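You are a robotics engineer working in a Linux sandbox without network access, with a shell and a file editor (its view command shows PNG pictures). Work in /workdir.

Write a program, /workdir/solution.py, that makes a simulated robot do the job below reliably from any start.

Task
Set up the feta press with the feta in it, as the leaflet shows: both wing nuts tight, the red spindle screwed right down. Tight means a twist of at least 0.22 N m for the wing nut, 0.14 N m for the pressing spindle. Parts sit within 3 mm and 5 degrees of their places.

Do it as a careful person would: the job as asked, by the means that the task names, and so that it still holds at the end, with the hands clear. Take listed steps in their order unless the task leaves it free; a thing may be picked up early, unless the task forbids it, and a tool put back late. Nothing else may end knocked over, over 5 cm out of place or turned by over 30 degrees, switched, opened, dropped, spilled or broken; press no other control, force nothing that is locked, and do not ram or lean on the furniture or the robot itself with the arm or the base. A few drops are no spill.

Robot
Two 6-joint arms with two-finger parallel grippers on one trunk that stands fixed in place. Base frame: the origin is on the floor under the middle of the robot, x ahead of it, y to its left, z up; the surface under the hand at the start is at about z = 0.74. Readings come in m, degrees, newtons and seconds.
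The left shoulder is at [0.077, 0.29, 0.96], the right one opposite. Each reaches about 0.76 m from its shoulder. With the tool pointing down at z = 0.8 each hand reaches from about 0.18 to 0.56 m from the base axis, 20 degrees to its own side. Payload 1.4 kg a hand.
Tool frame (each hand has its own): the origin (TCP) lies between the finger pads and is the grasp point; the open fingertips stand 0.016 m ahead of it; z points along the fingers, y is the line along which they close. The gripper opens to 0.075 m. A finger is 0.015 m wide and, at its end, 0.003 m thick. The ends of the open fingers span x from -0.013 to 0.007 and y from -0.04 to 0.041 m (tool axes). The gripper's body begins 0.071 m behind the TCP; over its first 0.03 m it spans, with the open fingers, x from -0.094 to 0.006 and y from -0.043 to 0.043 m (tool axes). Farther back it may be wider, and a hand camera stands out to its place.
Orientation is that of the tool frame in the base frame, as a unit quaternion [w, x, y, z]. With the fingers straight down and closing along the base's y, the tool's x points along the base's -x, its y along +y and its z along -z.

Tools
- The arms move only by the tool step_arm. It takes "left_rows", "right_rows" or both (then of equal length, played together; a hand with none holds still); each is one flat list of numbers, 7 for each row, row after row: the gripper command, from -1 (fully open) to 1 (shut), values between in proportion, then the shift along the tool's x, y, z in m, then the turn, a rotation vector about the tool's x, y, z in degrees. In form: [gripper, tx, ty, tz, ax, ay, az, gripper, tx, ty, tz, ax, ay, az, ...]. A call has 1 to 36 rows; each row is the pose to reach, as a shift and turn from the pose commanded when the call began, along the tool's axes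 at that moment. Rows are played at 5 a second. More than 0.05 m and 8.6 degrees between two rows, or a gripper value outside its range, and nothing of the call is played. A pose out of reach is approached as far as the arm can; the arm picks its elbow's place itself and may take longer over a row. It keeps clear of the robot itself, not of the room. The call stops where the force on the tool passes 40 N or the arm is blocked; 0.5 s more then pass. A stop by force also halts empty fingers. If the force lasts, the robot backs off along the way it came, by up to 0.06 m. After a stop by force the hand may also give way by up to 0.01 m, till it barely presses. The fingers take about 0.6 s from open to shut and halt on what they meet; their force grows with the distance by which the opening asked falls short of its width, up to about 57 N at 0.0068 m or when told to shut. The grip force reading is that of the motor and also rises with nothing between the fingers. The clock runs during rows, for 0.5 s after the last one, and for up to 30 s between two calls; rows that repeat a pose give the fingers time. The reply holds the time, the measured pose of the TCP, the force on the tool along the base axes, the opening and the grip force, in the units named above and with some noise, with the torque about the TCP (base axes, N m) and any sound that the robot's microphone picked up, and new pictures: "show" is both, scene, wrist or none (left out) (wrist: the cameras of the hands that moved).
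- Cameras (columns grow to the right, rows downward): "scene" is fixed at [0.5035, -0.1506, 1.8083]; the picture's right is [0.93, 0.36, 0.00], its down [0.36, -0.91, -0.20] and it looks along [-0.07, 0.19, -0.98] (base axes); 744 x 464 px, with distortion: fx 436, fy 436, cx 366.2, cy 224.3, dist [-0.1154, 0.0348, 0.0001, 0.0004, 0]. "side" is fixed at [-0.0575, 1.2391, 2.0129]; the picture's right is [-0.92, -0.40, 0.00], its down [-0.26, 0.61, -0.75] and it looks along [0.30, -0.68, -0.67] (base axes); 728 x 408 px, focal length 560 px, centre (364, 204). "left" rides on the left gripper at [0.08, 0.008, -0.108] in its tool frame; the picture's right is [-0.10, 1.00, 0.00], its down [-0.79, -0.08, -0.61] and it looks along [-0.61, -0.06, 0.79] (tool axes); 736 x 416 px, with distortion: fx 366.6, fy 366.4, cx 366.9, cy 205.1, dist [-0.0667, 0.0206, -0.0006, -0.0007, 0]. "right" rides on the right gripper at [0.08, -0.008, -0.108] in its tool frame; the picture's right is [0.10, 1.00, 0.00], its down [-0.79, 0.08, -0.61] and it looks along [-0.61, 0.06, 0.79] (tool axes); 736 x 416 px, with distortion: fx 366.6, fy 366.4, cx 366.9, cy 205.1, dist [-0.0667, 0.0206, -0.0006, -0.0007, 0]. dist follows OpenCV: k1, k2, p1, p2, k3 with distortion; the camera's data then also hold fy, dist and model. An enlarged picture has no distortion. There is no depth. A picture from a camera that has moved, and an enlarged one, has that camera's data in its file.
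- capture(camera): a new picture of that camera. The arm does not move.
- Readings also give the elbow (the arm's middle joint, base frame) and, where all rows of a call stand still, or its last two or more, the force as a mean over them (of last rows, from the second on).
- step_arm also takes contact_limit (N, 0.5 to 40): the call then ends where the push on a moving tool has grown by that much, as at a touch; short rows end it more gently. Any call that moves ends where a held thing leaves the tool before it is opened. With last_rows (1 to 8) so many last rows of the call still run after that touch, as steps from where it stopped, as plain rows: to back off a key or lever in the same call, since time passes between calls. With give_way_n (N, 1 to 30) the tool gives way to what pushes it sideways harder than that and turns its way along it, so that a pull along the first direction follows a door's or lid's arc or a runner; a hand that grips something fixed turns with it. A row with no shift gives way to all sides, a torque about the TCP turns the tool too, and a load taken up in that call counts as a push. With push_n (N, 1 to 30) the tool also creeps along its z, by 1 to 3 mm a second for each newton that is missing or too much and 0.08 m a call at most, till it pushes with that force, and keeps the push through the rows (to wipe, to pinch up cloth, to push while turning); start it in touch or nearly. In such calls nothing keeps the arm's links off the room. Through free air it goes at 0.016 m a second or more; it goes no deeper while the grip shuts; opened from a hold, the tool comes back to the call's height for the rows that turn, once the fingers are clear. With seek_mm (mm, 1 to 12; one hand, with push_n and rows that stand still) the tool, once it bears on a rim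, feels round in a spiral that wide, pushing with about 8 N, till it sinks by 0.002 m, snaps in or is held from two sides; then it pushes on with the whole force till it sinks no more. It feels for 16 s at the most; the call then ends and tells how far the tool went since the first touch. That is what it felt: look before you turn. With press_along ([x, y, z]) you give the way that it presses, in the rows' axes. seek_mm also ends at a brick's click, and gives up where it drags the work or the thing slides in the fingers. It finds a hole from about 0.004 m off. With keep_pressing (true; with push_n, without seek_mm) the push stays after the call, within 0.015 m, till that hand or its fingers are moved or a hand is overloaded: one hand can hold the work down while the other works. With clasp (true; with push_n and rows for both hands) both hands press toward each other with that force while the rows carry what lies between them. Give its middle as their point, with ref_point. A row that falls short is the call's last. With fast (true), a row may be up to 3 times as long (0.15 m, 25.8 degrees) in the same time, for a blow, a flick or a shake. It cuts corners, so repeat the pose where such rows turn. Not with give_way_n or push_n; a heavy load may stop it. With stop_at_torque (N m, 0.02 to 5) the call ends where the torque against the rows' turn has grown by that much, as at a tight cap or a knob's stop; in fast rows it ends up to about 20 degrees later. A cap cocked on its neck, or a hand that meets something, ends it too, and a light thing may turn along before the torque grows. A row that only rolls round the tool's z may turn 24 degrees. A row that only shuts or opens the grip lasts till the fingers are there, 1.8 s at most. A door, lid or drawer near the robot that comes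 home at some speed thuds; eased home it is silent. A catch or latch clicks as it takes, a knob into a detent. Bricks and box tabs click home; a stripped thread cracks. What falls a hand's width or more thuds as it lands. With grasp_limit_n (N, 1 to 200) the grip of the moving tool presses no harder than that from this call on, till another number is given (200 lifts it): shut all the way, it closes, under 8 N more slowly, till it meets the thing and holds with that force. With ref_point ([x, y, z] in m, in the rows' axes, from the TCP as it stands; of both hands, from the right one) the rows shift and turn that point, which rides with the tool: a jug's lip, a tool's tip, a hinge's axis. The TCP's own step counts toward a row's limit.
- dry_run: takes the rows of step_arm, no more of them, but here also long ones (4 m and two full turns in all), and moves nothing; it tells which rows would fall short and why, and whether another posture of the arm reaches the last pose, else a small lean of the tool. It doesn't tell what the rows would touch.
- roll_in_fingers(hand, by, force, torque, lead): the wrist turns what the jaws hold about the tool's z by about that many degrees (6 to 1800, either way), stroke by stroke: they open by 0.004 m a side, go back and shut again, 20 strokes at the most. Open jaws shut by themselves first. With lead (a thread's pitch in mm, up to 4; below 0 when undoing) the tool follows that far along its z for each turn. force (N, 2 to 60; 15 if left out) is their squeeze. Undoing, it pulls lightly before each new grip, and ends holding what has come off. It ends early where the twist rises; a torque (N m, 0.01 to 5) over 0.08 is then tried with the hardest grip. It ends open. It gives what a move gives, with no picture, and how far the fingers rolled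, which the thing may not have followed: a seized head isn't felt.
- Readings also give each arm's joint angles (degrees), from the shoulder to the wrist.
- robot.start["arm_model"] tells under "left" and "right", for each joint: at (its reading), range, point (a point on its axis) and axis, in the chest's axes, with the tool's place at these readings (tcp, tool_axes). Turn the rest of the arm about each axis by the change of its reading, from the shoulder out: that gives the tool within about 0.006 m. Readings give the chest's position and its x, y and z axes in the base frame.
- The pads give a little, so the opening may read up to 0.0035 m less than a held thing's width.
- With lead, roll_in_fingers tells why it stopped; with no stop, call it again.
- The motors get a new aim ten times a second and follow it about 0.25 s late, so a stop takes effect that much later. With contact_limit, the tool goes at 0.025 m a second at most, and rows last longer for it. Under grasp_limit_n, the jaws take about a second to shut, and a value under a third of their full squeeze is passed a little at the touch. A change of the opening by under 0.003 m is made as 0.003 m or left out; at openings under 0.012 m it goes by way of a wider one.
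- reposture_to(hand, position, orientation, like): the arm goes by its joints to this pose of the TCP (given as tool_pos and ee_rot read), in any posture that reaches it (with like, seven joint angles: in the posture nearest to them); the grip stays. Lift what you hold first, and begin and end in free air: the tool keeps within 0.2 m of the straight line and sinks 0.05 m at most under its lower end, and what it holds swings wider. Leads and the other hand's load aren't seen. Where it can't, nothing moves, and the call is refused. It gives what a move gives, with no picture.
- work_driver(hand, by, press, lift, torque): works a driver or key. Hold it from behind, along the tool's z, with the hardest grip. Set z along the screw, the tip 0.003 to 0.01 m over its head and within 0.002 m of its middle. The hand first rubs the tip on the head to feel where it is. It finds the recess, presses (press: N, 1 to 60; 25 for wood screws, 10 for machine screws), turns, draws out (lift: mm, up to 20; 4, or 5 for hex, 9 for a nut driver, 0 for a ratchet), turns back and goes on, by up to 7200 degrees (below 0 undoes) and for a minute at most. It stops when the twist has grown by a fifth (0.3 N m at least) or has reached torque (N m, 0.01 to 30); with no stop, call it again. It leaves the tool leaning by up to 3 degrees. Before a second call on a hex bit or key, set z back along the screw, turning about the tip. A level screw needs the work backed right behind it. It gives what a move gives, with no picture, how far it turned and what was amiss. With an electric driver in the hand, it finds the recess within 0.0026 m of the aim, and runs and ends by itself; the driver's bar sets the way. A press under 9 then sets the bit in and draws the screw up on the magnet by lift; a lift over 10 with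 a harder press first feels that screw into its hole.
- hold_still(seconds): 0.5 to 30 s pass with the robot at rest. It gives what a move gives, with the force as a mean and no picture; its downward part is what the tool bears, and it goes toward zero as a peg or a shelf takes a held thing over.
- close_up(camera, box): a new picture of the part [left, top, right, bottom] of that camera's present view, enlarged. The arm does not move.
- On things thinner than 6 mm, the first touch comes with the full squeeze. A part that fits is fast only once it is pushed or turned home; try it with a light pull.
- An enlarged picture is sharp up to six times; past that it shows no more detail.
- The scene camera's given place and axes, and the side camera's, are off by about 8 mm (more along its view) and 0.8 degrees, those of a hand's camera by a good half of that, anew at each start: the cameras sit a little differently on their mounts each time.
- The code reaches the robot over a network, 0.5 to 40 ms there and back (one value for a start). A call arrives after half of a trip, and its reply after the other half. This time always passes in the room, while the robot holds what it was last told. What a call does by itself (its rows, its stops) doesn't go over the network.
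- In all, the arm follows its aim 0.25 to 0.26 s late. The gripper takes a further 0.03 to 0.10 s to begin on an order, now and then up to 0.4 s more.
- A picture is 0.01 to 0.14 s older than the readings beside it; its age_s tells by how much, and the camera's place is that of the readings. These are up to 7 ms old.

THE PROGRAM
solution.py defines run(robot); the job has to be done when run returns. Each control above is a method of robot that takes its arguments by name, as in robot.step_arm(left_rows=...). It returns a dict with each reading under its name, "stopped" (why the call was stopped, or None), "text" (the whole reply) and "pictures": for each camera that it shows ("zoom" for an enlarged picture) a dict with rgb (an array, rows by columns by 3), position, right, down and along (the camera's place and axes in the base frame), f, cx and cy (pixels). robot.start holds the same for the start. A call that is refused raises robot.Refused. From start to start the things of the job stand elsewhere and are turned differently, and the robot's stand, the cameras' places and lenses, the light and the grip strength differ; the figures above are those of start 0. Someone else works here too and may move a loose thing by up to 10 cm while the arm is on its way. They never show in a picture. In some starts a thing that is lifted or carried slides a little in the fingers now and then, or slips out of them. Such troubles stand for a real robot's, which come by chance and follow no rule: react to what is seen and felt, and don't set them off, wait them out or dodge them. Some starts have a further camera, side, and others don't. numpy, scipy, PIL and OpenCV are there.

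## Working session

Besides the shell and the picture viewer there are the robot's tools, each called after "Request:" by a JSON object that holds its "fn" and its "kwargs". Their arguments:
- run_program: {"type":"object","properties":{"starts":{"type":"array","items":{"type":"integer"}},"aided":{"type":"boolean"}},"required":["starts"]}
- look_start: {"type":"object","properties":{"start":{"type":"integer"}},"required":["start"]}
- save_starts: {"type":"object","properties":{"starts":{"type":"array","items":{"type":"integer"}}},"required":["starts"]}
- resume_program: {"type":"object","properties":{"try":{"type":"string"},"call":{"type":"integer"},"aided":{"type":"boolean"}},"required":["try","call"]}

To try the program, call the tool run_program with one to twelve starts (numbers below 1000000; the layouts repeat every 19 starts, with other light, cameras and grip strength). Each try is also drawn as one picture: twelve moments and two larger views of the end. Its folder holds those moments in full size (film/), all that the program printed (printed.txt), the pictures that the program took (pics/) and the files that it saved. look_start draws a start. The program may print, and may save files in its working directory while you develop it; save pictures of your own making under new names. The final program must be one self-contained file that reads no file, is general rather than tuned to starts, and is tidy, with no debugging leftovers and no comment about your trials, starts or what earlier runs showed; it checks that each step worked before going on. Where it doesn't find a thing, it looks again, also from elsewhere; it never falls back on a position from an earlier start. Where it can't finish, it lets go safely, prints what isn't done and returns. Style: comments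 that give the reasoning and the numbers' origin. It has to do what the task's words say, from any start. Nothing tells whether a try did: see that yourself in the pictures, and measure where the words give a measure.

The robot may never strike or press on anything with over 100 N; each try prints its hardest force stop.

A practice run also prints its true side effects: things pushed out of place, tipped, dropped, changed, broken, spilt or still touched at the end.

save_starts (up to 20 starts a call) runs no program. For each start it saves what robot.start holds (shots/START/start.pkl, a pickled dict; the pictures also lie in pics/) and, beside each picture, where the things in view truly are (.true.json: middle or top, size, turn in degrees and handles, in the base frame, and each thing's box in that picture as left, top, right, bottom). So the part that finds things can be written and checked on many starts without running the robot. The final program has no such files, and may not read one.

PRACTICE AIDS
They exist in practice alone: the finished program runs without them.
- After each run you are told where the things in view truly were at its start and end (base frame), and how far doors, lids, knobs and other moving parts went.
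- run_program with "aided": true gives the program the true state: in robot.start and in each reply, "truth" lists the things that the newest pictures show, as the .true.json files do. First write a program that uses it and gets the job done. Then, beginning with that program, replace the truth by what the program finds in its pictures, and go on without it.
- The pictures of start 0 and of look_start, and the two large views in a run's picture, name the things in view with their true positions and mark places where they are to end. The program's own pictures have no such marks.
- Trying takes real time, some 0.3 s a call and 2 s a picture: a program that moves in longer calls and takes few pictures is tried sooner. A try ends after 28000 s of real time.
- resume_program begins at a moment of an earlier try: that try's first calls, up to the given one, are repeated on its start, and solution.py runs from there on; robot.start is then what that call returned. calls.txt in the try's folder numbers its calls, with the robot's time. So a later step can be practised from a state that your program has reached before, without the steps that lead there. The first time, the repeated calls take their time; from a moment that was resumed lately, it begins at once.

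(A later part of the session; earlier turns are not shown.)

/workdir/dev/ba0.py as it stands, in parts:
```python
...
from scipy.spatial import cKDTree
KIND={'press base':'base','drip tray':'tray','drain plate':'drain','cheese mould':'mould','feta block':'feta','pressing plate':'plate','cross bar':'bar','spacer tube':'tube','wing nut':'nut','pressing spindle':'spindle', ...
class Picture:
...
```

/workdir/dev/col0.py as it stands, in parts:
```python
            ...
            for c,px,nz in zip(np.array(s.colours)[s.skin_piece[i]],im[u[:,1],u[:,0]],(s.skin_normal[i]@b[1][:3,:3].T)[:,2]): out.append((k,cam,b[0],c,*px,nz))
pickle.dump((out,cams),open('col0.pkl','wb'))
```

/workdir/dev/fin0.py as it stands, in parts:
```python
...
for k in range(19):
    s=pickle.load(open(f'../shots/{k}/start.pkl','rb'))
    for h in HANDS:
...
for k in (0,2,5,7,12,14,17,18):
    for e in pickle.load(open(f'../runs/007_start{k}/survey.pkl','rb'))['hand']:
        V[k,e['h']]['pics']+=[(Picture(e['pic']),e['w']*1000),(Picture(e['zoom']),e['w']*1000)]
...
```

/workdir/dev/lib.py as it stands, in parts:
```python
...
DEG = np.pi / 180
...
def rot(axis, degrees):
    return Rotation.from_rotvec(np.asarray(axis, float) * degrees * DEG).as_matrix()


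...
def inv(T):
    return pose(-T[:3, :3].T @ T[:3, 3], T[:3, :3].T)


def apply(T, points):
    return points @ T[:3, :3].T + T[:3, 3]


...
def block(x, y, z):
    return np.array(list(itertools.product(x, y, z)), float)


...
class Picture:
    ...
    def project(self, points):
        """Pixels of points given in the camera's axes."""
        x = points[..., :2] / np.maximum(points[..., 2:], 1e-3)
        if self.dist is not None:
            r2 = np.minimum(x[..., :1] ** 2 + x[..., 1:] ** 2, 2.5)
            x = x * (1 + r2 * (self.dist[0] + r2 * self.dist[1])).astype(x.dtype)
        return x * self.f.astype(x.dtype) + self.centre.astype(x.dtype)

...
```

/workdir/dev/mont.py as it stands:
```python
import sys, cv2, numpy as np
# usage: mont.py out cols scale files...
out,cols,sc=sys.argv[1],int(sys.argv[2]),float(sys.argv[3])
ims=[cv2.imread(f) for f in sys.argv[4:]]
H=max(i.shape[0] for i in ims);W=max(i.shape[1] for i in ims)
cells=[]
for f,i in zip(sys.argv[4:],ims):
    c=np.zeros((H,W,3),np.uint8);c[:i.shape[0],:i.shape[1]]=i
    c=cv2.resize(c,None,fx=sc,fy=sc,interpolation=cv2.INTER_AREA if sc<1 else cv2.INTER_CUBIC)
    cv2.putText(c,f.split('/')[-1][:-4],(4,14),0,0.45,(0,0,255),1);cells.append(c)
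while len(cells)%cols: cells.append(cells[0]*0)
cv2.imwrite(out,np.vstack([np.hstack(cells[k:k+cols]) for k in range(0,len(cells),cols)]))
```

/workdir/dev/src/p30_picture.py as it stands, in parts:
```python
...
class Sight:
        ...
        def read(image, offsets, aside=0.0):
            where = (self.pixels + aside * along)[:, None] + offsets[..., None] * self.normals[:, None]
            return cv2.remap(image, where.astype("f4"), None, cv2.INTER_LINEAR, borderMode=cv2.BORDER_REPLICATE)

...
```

View /workdir/pics/m.png

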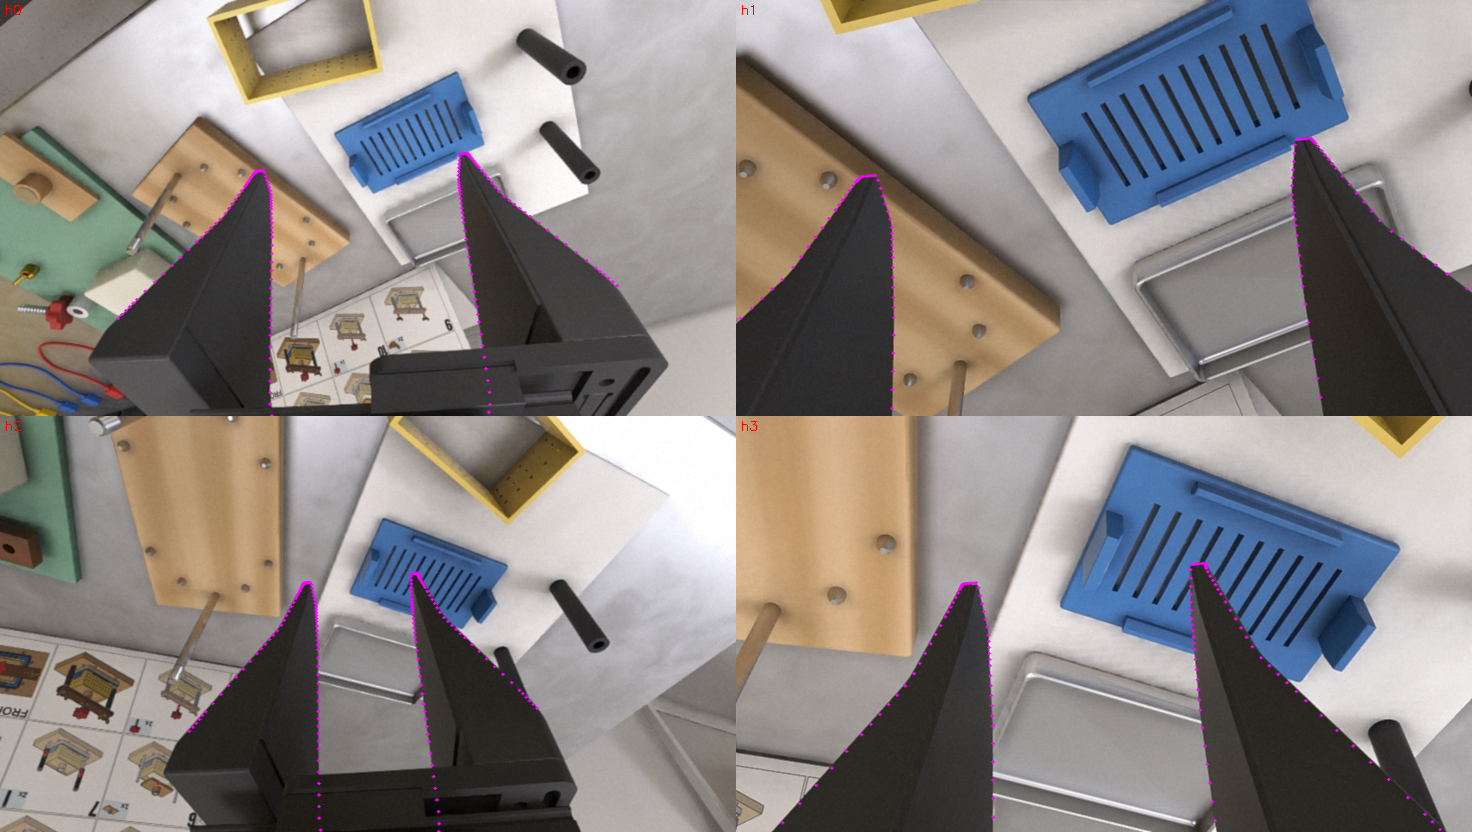

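```bash
cd /workdir/dev && cat > lay0.py <<'EOF'
from lib import *
import pickle, json, glob
np.set_printoptions(suppress=True,linewidth=200,precision=3)
cams=pickle.load(open('col0.pkl','rb'))[1]
def ortho(p,C,z,x=(0.1,0.95),y=(-0.5,0.75),res=0.002):
    xs=np.arange(x[1],x[0],-res); ys=np.arange(y[1],y[0],-res)
    P=np.stack(np.broadcast_arrays(xs[:,None],ys[None],z),-1)
    return cv2.remap(p.rgb,p.project(apply(inv(C),P)).astype('f4'),None,cv2.INTER_LINEAR)
for k,C in cams.items():
    d=pickle.load(open(f'../runs/007_start{k}/survey.pkl','rb')); p=Picture(d['scene'])
    im=ortho(p,C,0.74,res=0.0025)[:,:,::-1].copy()
    for x in np.arange(0.2,0.9,0.1): cv2.line(im,(0,int((0.95-x)/0.0025)),(14,int((0.95-x)/0.0025)),(0,0,255)); cv2.putText(im,'%.1f'%x,(14,int((0.95-x)/0.0025)+4),0,0.35,(0,0,255))
    cv2.imwrite(f'../pics/h{k}.png',im)
    # edge of the table: best line
    g=ortho(p,C,0.74,res=0.001).astype('f4').mean(2); gx=cv2.Sobel(cv2.GaussianBlur(g,(0,0),1.5),-1,0,1)/8
    best=[]
    ys=np.arange(-0.4,0.65,0.005)
    for a in np.arange(-12,12,0.1):
        for x0 in np.arange(0.15,0.40,0.001):
            v=-gx[np.clip(((0.95-(x0+ys*np.tan(a*DEG)))/0.001).round().astype(int),0,849),((0.75-ys)/0.001).astype(int)]
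            best.append((np.minimum(v,4).mean(),a,x0))
    s,a,x0=max(best); tr={o['name']:o for o in d['truth']}
    def near(o):
        R=rot(Z,o['yaw']); c=np.array(o['centre']); P=c+block((-o['size'][0]/2,o['size'][0]/2),(-o['size'][1]/2,o['size'][1]/2),(0,))@R.T
        return (P[:,0]-(x0+P[:,1]*np.tan(a*DEG))).min()
    print(k,'edge x0 %.3f ang %.1f s %.1f'%(x0,a,s),{n.split()[0]:round(near(tr[n]),3) for n in('green prep board','white prep board','press base')},[tr[n]['yaw'] for n in('green prep board','white prep board')])
for k in range(19):
    tr={}
    for f in sorted(glob.glob(f'../shots/{k}/pics/*.true.json')):
        for o in json.load(open(f))['things']: tr[o['name']]=o
    s=pickle.load(open(f'../shots/{k}/start.pkl','rb'))
    print(k,s['chest position'][2],' '.join('%s(%.2f %.2f %d%s)'%(n.split()[0][:5],*tr[n]['centre'][:2],tr[n]['yaw'],' t%d'%tr[n]['tilt'] if tr[n]['tilt'] else '') for n in('press base','green prep board','white prep board','drip tray','cheese mould','feta block','cross bar')),[(n,o['centre'][:2],o['yaw']) for n,o in tr.items() if 'leaf' in n])
EOF
python3 lay0.py; cd ..; python3 dev/mont.py pics/m.png 3 1 pics/h{0,2,5,7,12,14,17,18}.png
```

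```text
Traceback (most recent call last):
  File "/workdir/dev/lay0.py", line 26, in <module>
    print(k,'edge x0 %.3f ang %.1f s %.1f'%(x0,a,s),{n.split()[0]:round(near(tr[n]),3) for n in('green prep board','white prep board','press base')},[tr[n]['yaw'] for n in('green prep board','white prep board')])
                                                                             ~~^^^
KeyError: 'green prep board'
[ WARN:0@0.017] global loadsave.cpp:275 findDecoder imread_('pics/h7.png'): can't open/read file: check file path/integrity
[ WARN:0@0.017] global loadsave.cpp:275 findDecoder imread_('pics/h12.png'): can't open/read file: check file path/integrity
[ WARN:0@0.017] global loadsave.cpp:275 findDecoder imread_('pics/h14.png'): can't open/read file: check file path/integrity
[ WARN:0@0.017] global loadsave.cpp:275 findDecoder imread_('pics/h17.png'): can't open/read file: check file path/integrity
[ WARN:0@0.017] global loadsave.cpp:275 findDecoder imread_('pics/h18.png'): can't open/read file: check file path/integrity
Traceback (most recent call last):
  File "/workdir/dev/mont.py", line 5, in <module>
    H=max(i.shape[0] for i in ims);W=max(i.shape[1] for i in ims)
  File "/workdir/dev/mont.py", line 5, in <genexpr>
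    H=max(i.shape[0] for i in ims);W=max(i.shape[1] for i in ims)
          ^^^^^^^
AttributeError: 'NoneType' object has no attribute 'shape'
```

View /workdir/pics/m.png

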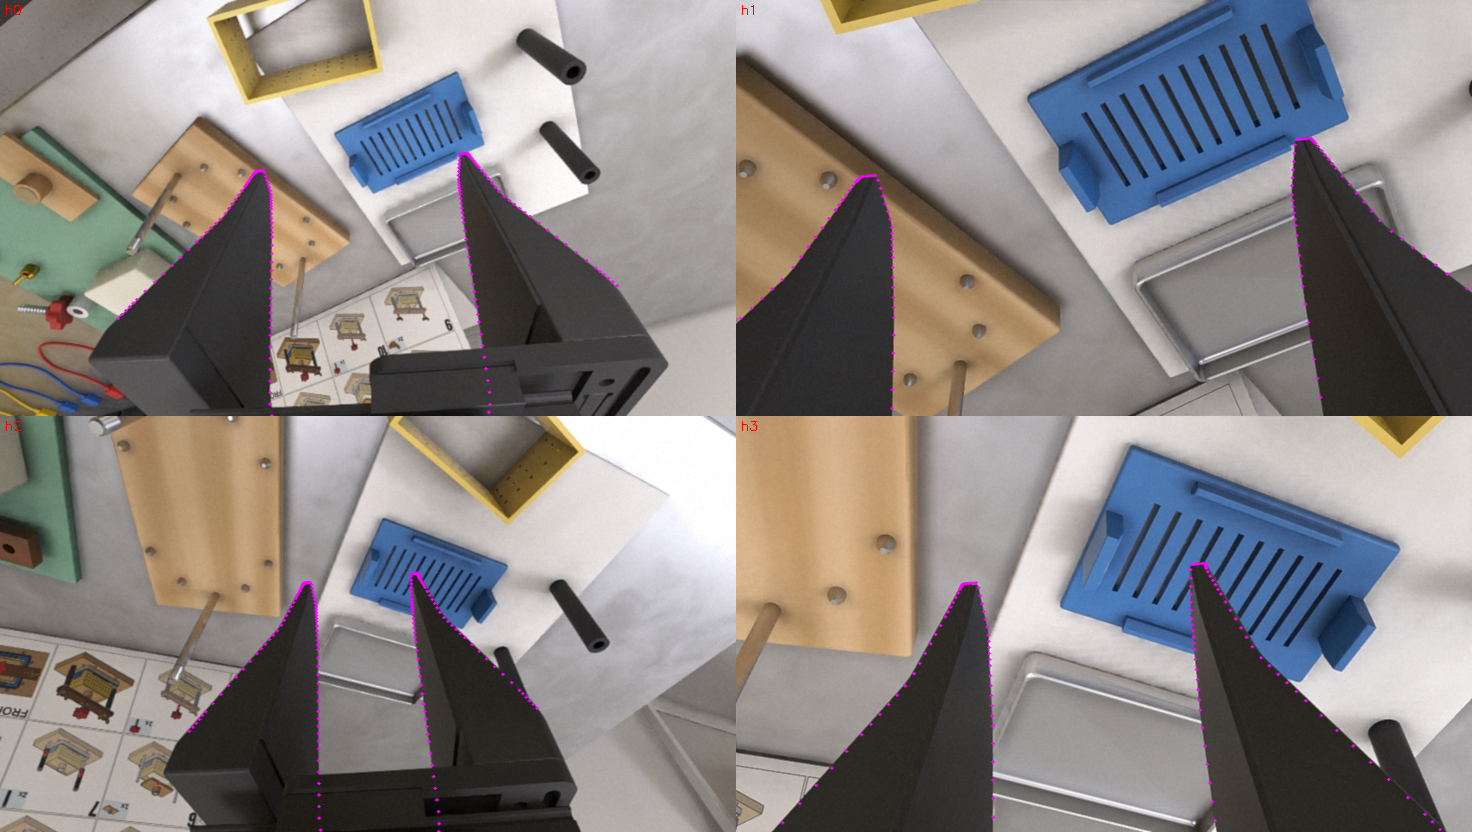

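```bash
cd /workdir/dev && cat > tru.py <<'EOF'
import json,glob
def truth(k):
    out=[]
    for f in sorted(glob.glob(f'/workdir/shots/{k%19}/pics/*.true.json')):
        for o in json.load(open(f))['things']:
            if not any(o['name']==p['name'] and o['centre']==p['centre'] for p in out): out.append(o)
    return out
EOF
python3 - <<'EOF'
import sys; sys.path.insert(0,'/workdir/dev')
s=open('/workdir/dev/lay0.py').read()
s=s.replace("tr={o['name']:o for o in d['truth']}","tr={o['name']:o for o in truth(k)}").replace("import pickle, json, glob","import pickle, json, glob\nfrom tru import truth")
s=s.replace("for n in('green prep board','white prep board','press base')}","for n in('green prep board','white prep board','press base') if n in tr}").replace("for n in('green prep board','white prep board')])","for n in('green prep board','white prep board') if n in tr])").replace("'cross bar')),","'cross bar') if n in tr),").replace("round(near(tr[n]),3)","round(float(near(tr[n])),3)")
open('/workdir/dev/lay0.py','w').write(s)
EOF
python3 lay0.py && cd .. && python3 dev/mont.py pics/m.png 3 1 pics/h{0,2,5,7,12,14,17,18}.png
```

```text
0 edge x0 0.301 ang 0.3 s 4.0 {'green': 0.042, 'white': 0.017, 'press': 0.127} [-89.0, -80.0]
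2 edge x0 0.201 ang -0.0 s 3.9 {'green': 0.023, 'white': 0.055, 'press': 0.094} [-89.0, -89.0]
5 edge x0 0.200 ang 0.2 s 3.7 {'green': 0.052, 'white': 0.038, 'press': 0.101} [-94.0, -92.0]
7 edge x0 0.298 ang 0.1 s 4.0 {'white': 0.017, 'press': 0.104} [-90.0]
12 edge x0 0.247 ang 0.2 s 3.9 {'green': 0.061, 'white': 0.043, 'press': 0.105} [-86.0, -90.0]
14 edge x0 0.299 ang -0.1 s 3.5 {'green': 0.016, 'white': 0.025, 'press': 0.082} [-82.0, -102.0]
17 edge x0 0.202 ang -0.2 s 3.6 {'green': 0.053, 'white': 0.029, 'press': 0.178} [-87.0, -91.0]
18 edge x0 0.157 ang -0.5 s 3.7 {'green': 0.034, 'white': 0.031, 'press': 0.14} [-95.0, -97.0]
0 0.9599 press(0.54 0.07 174) green(0.51 -0.20 -89) white(0.50 0.34 -80) drip(0.62 0.32 -80) chees(0.36 0.32 87) feta(0.54 -0.15 -89) cross(0.63 -0.20 -89) []
1 0.96 press(0.51 0.06 -3) green(0.53 -0.20 -92) white(0.50 0.36 -90) drip(0.63 0.29 -73) chees(0.36 0.34 115) feta(0.57 -0.15 -92) cross(0.65 -0.20 -92) []
2 0.9599 press(0.42 0.10 14) green(0.39 -0.15 -89) white(0.42 0.34 -89) drip(0.54 0.31 -89) chees(0.28 0.27 76) feta(0.43 -0.10 -89) cross(0.51 -0.15 -89) [('feta press leaflet', [0.734, 0.063], -82.0)]
3 0.9598 press(0.45 0.16 47) green(0.45 -0.14 -84) white(0.47 0.47 -87) drip(0.58 0.44 -87) chees(0.34 0.40 49) feta(0.45 -0.05 -165) cross(0.56 -0.13 -84) [('feta press leaflet', [0.752, 0.103], -88.0)]
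4 0.9601 press(0.49 0.13 162) green(0.47 -0.14 -94) white(0.47 0.40 -93) drip(0.58 0.36 -93) chees(0.34 0.44 -138) feta(0.51 -0.10 -94) cross(0.59 -0.15 -94) []
5 0.9599 press(0.43 0.12 19) green(0.42 -0.18 -94) white(0.41 0.40 -92) drip(0.52 0.36 -92) chees(0.27 0.35 162) feta(0.45 -0.09 99) cross(0.54 -0.18 -94) []
6 0.9601 press(0.56 0.14 -179) green(0.50 -0.15 -89) white(0.53 0.40 -90) drip(0.64 0.36 -90) chees(0.38 0.43 104) feta(0.54 -0.10 -89) cross(0.62 -0.15 -89) []
7 0.9599 press(0.53 0.19 -165) white(0.48 0.44 -90) drip(0.63 0.48 0) chees(0.35 0.52 60) feta(0.53 -0.02 -86) cross(0.62 -0.06 -86) []
8 0.96 press(0.39 0.23 -154) green(0.43 -0.05 -92) white(0.40 0.51 -90) drip(0.51 0.48 -90) chees(0.27 0.42 -105) feta(0.45 0.04 146) cross(0.55 -0.05 -92) []
9 0.96 press(0.54 0.15 9) green(0.50 -0.10 -90) white(0.50 0.43 -90) drip(0.66 0.48 125) chees(0.37 0.35 -22) feta(0.46 -0.05 -134) cross(0.62 -0.10 -90) []
10 0.96 press(0.50 0.03 -7) green(0.47 -0.25 -81) white(0.46 0.30 -100) drip(0.57 0.24 -100) chees(0.32 0.20 -84) feta(0.49 -0.20 -81) cross(0.59 -0.23 -81) []
11 0.9601 press(0.44 0.02 -1) green(0.45 -0.25 -102) white(0.47 0.30 -86) drip(0.59 0.28 -86) chees(0.35 0.30 65) feta(0.50 -0.20 -135) cross(0.57 -0.28 -102) []
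12 0.9601 press(0.47 0.12 -4) green(0.48 -0.21 -86) white(0.46 0.34 -90) drip(0.64 0.37 -149 t7) chees(0.31 0.28 12) feta(0.30 -0.22 92 t16) cross(0.60 -0.21 -86) []
13 0.96 press(0.45 0.20 -170) green(0.46 -0.06 -90) white(0.47 0.51 -96) drip(0.59 0.49 91) chees(0.32 0.53 74) feta(0.49 -0.01 -90) cross(0.58 -0.06 -90) []
14 0.9601 press(0.51 0.08 -24) green(0.50 -0.21 -82) white(0.51 0.35 -102) drip(0.61 0.30 -102) chees(0.37 0.34 105) feta(0.30 -0.28 -76) cross(0.61 -0.20 -82) []
15 0.9601 press(0.39 0.16 164) green(0.41 -0.11 -90) white(0.42 0.44 -85) drip(0.56 0.46 -87) chees(0.30 0.51 -78) feta(0.44 -0.06 -90) cross(0.53 -0.11 -90) [('feta press leaflet', [0.734, 0.228], -88.0)]
16 0.9601 press(0.54 0.14 180) green(0.52 -0.13 -101) white(0.49 0.40 -89) drip(0.65 0.42 -4 t9) chees(0.35 0.47 170) feta(0.56 -0.09 -101) cross(0.63 -0.15 -101) []
17 0.9599 press(0.45 0.03 -94) green(0.43 -0.25 -87) white(0.40 0.28 -91) drip(0.56 0.32 -76) chees(0.26 0.39 -123) feta(0.27 -0.23 82) cross(0.55 -0.24 -87) []
18 0.9601 press(0.41 -0.01 2) green(0.37 -0.28 -95) white(0.37 0.25 -97) drip(0.47 0.21 -97) chees(0.54 0.34 164 t9) feta(0.41 -0.23 -95) cross(0.49 -0.28 -95) [('feta press leaflet', [0.675, 0.028], -91.0)]
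```

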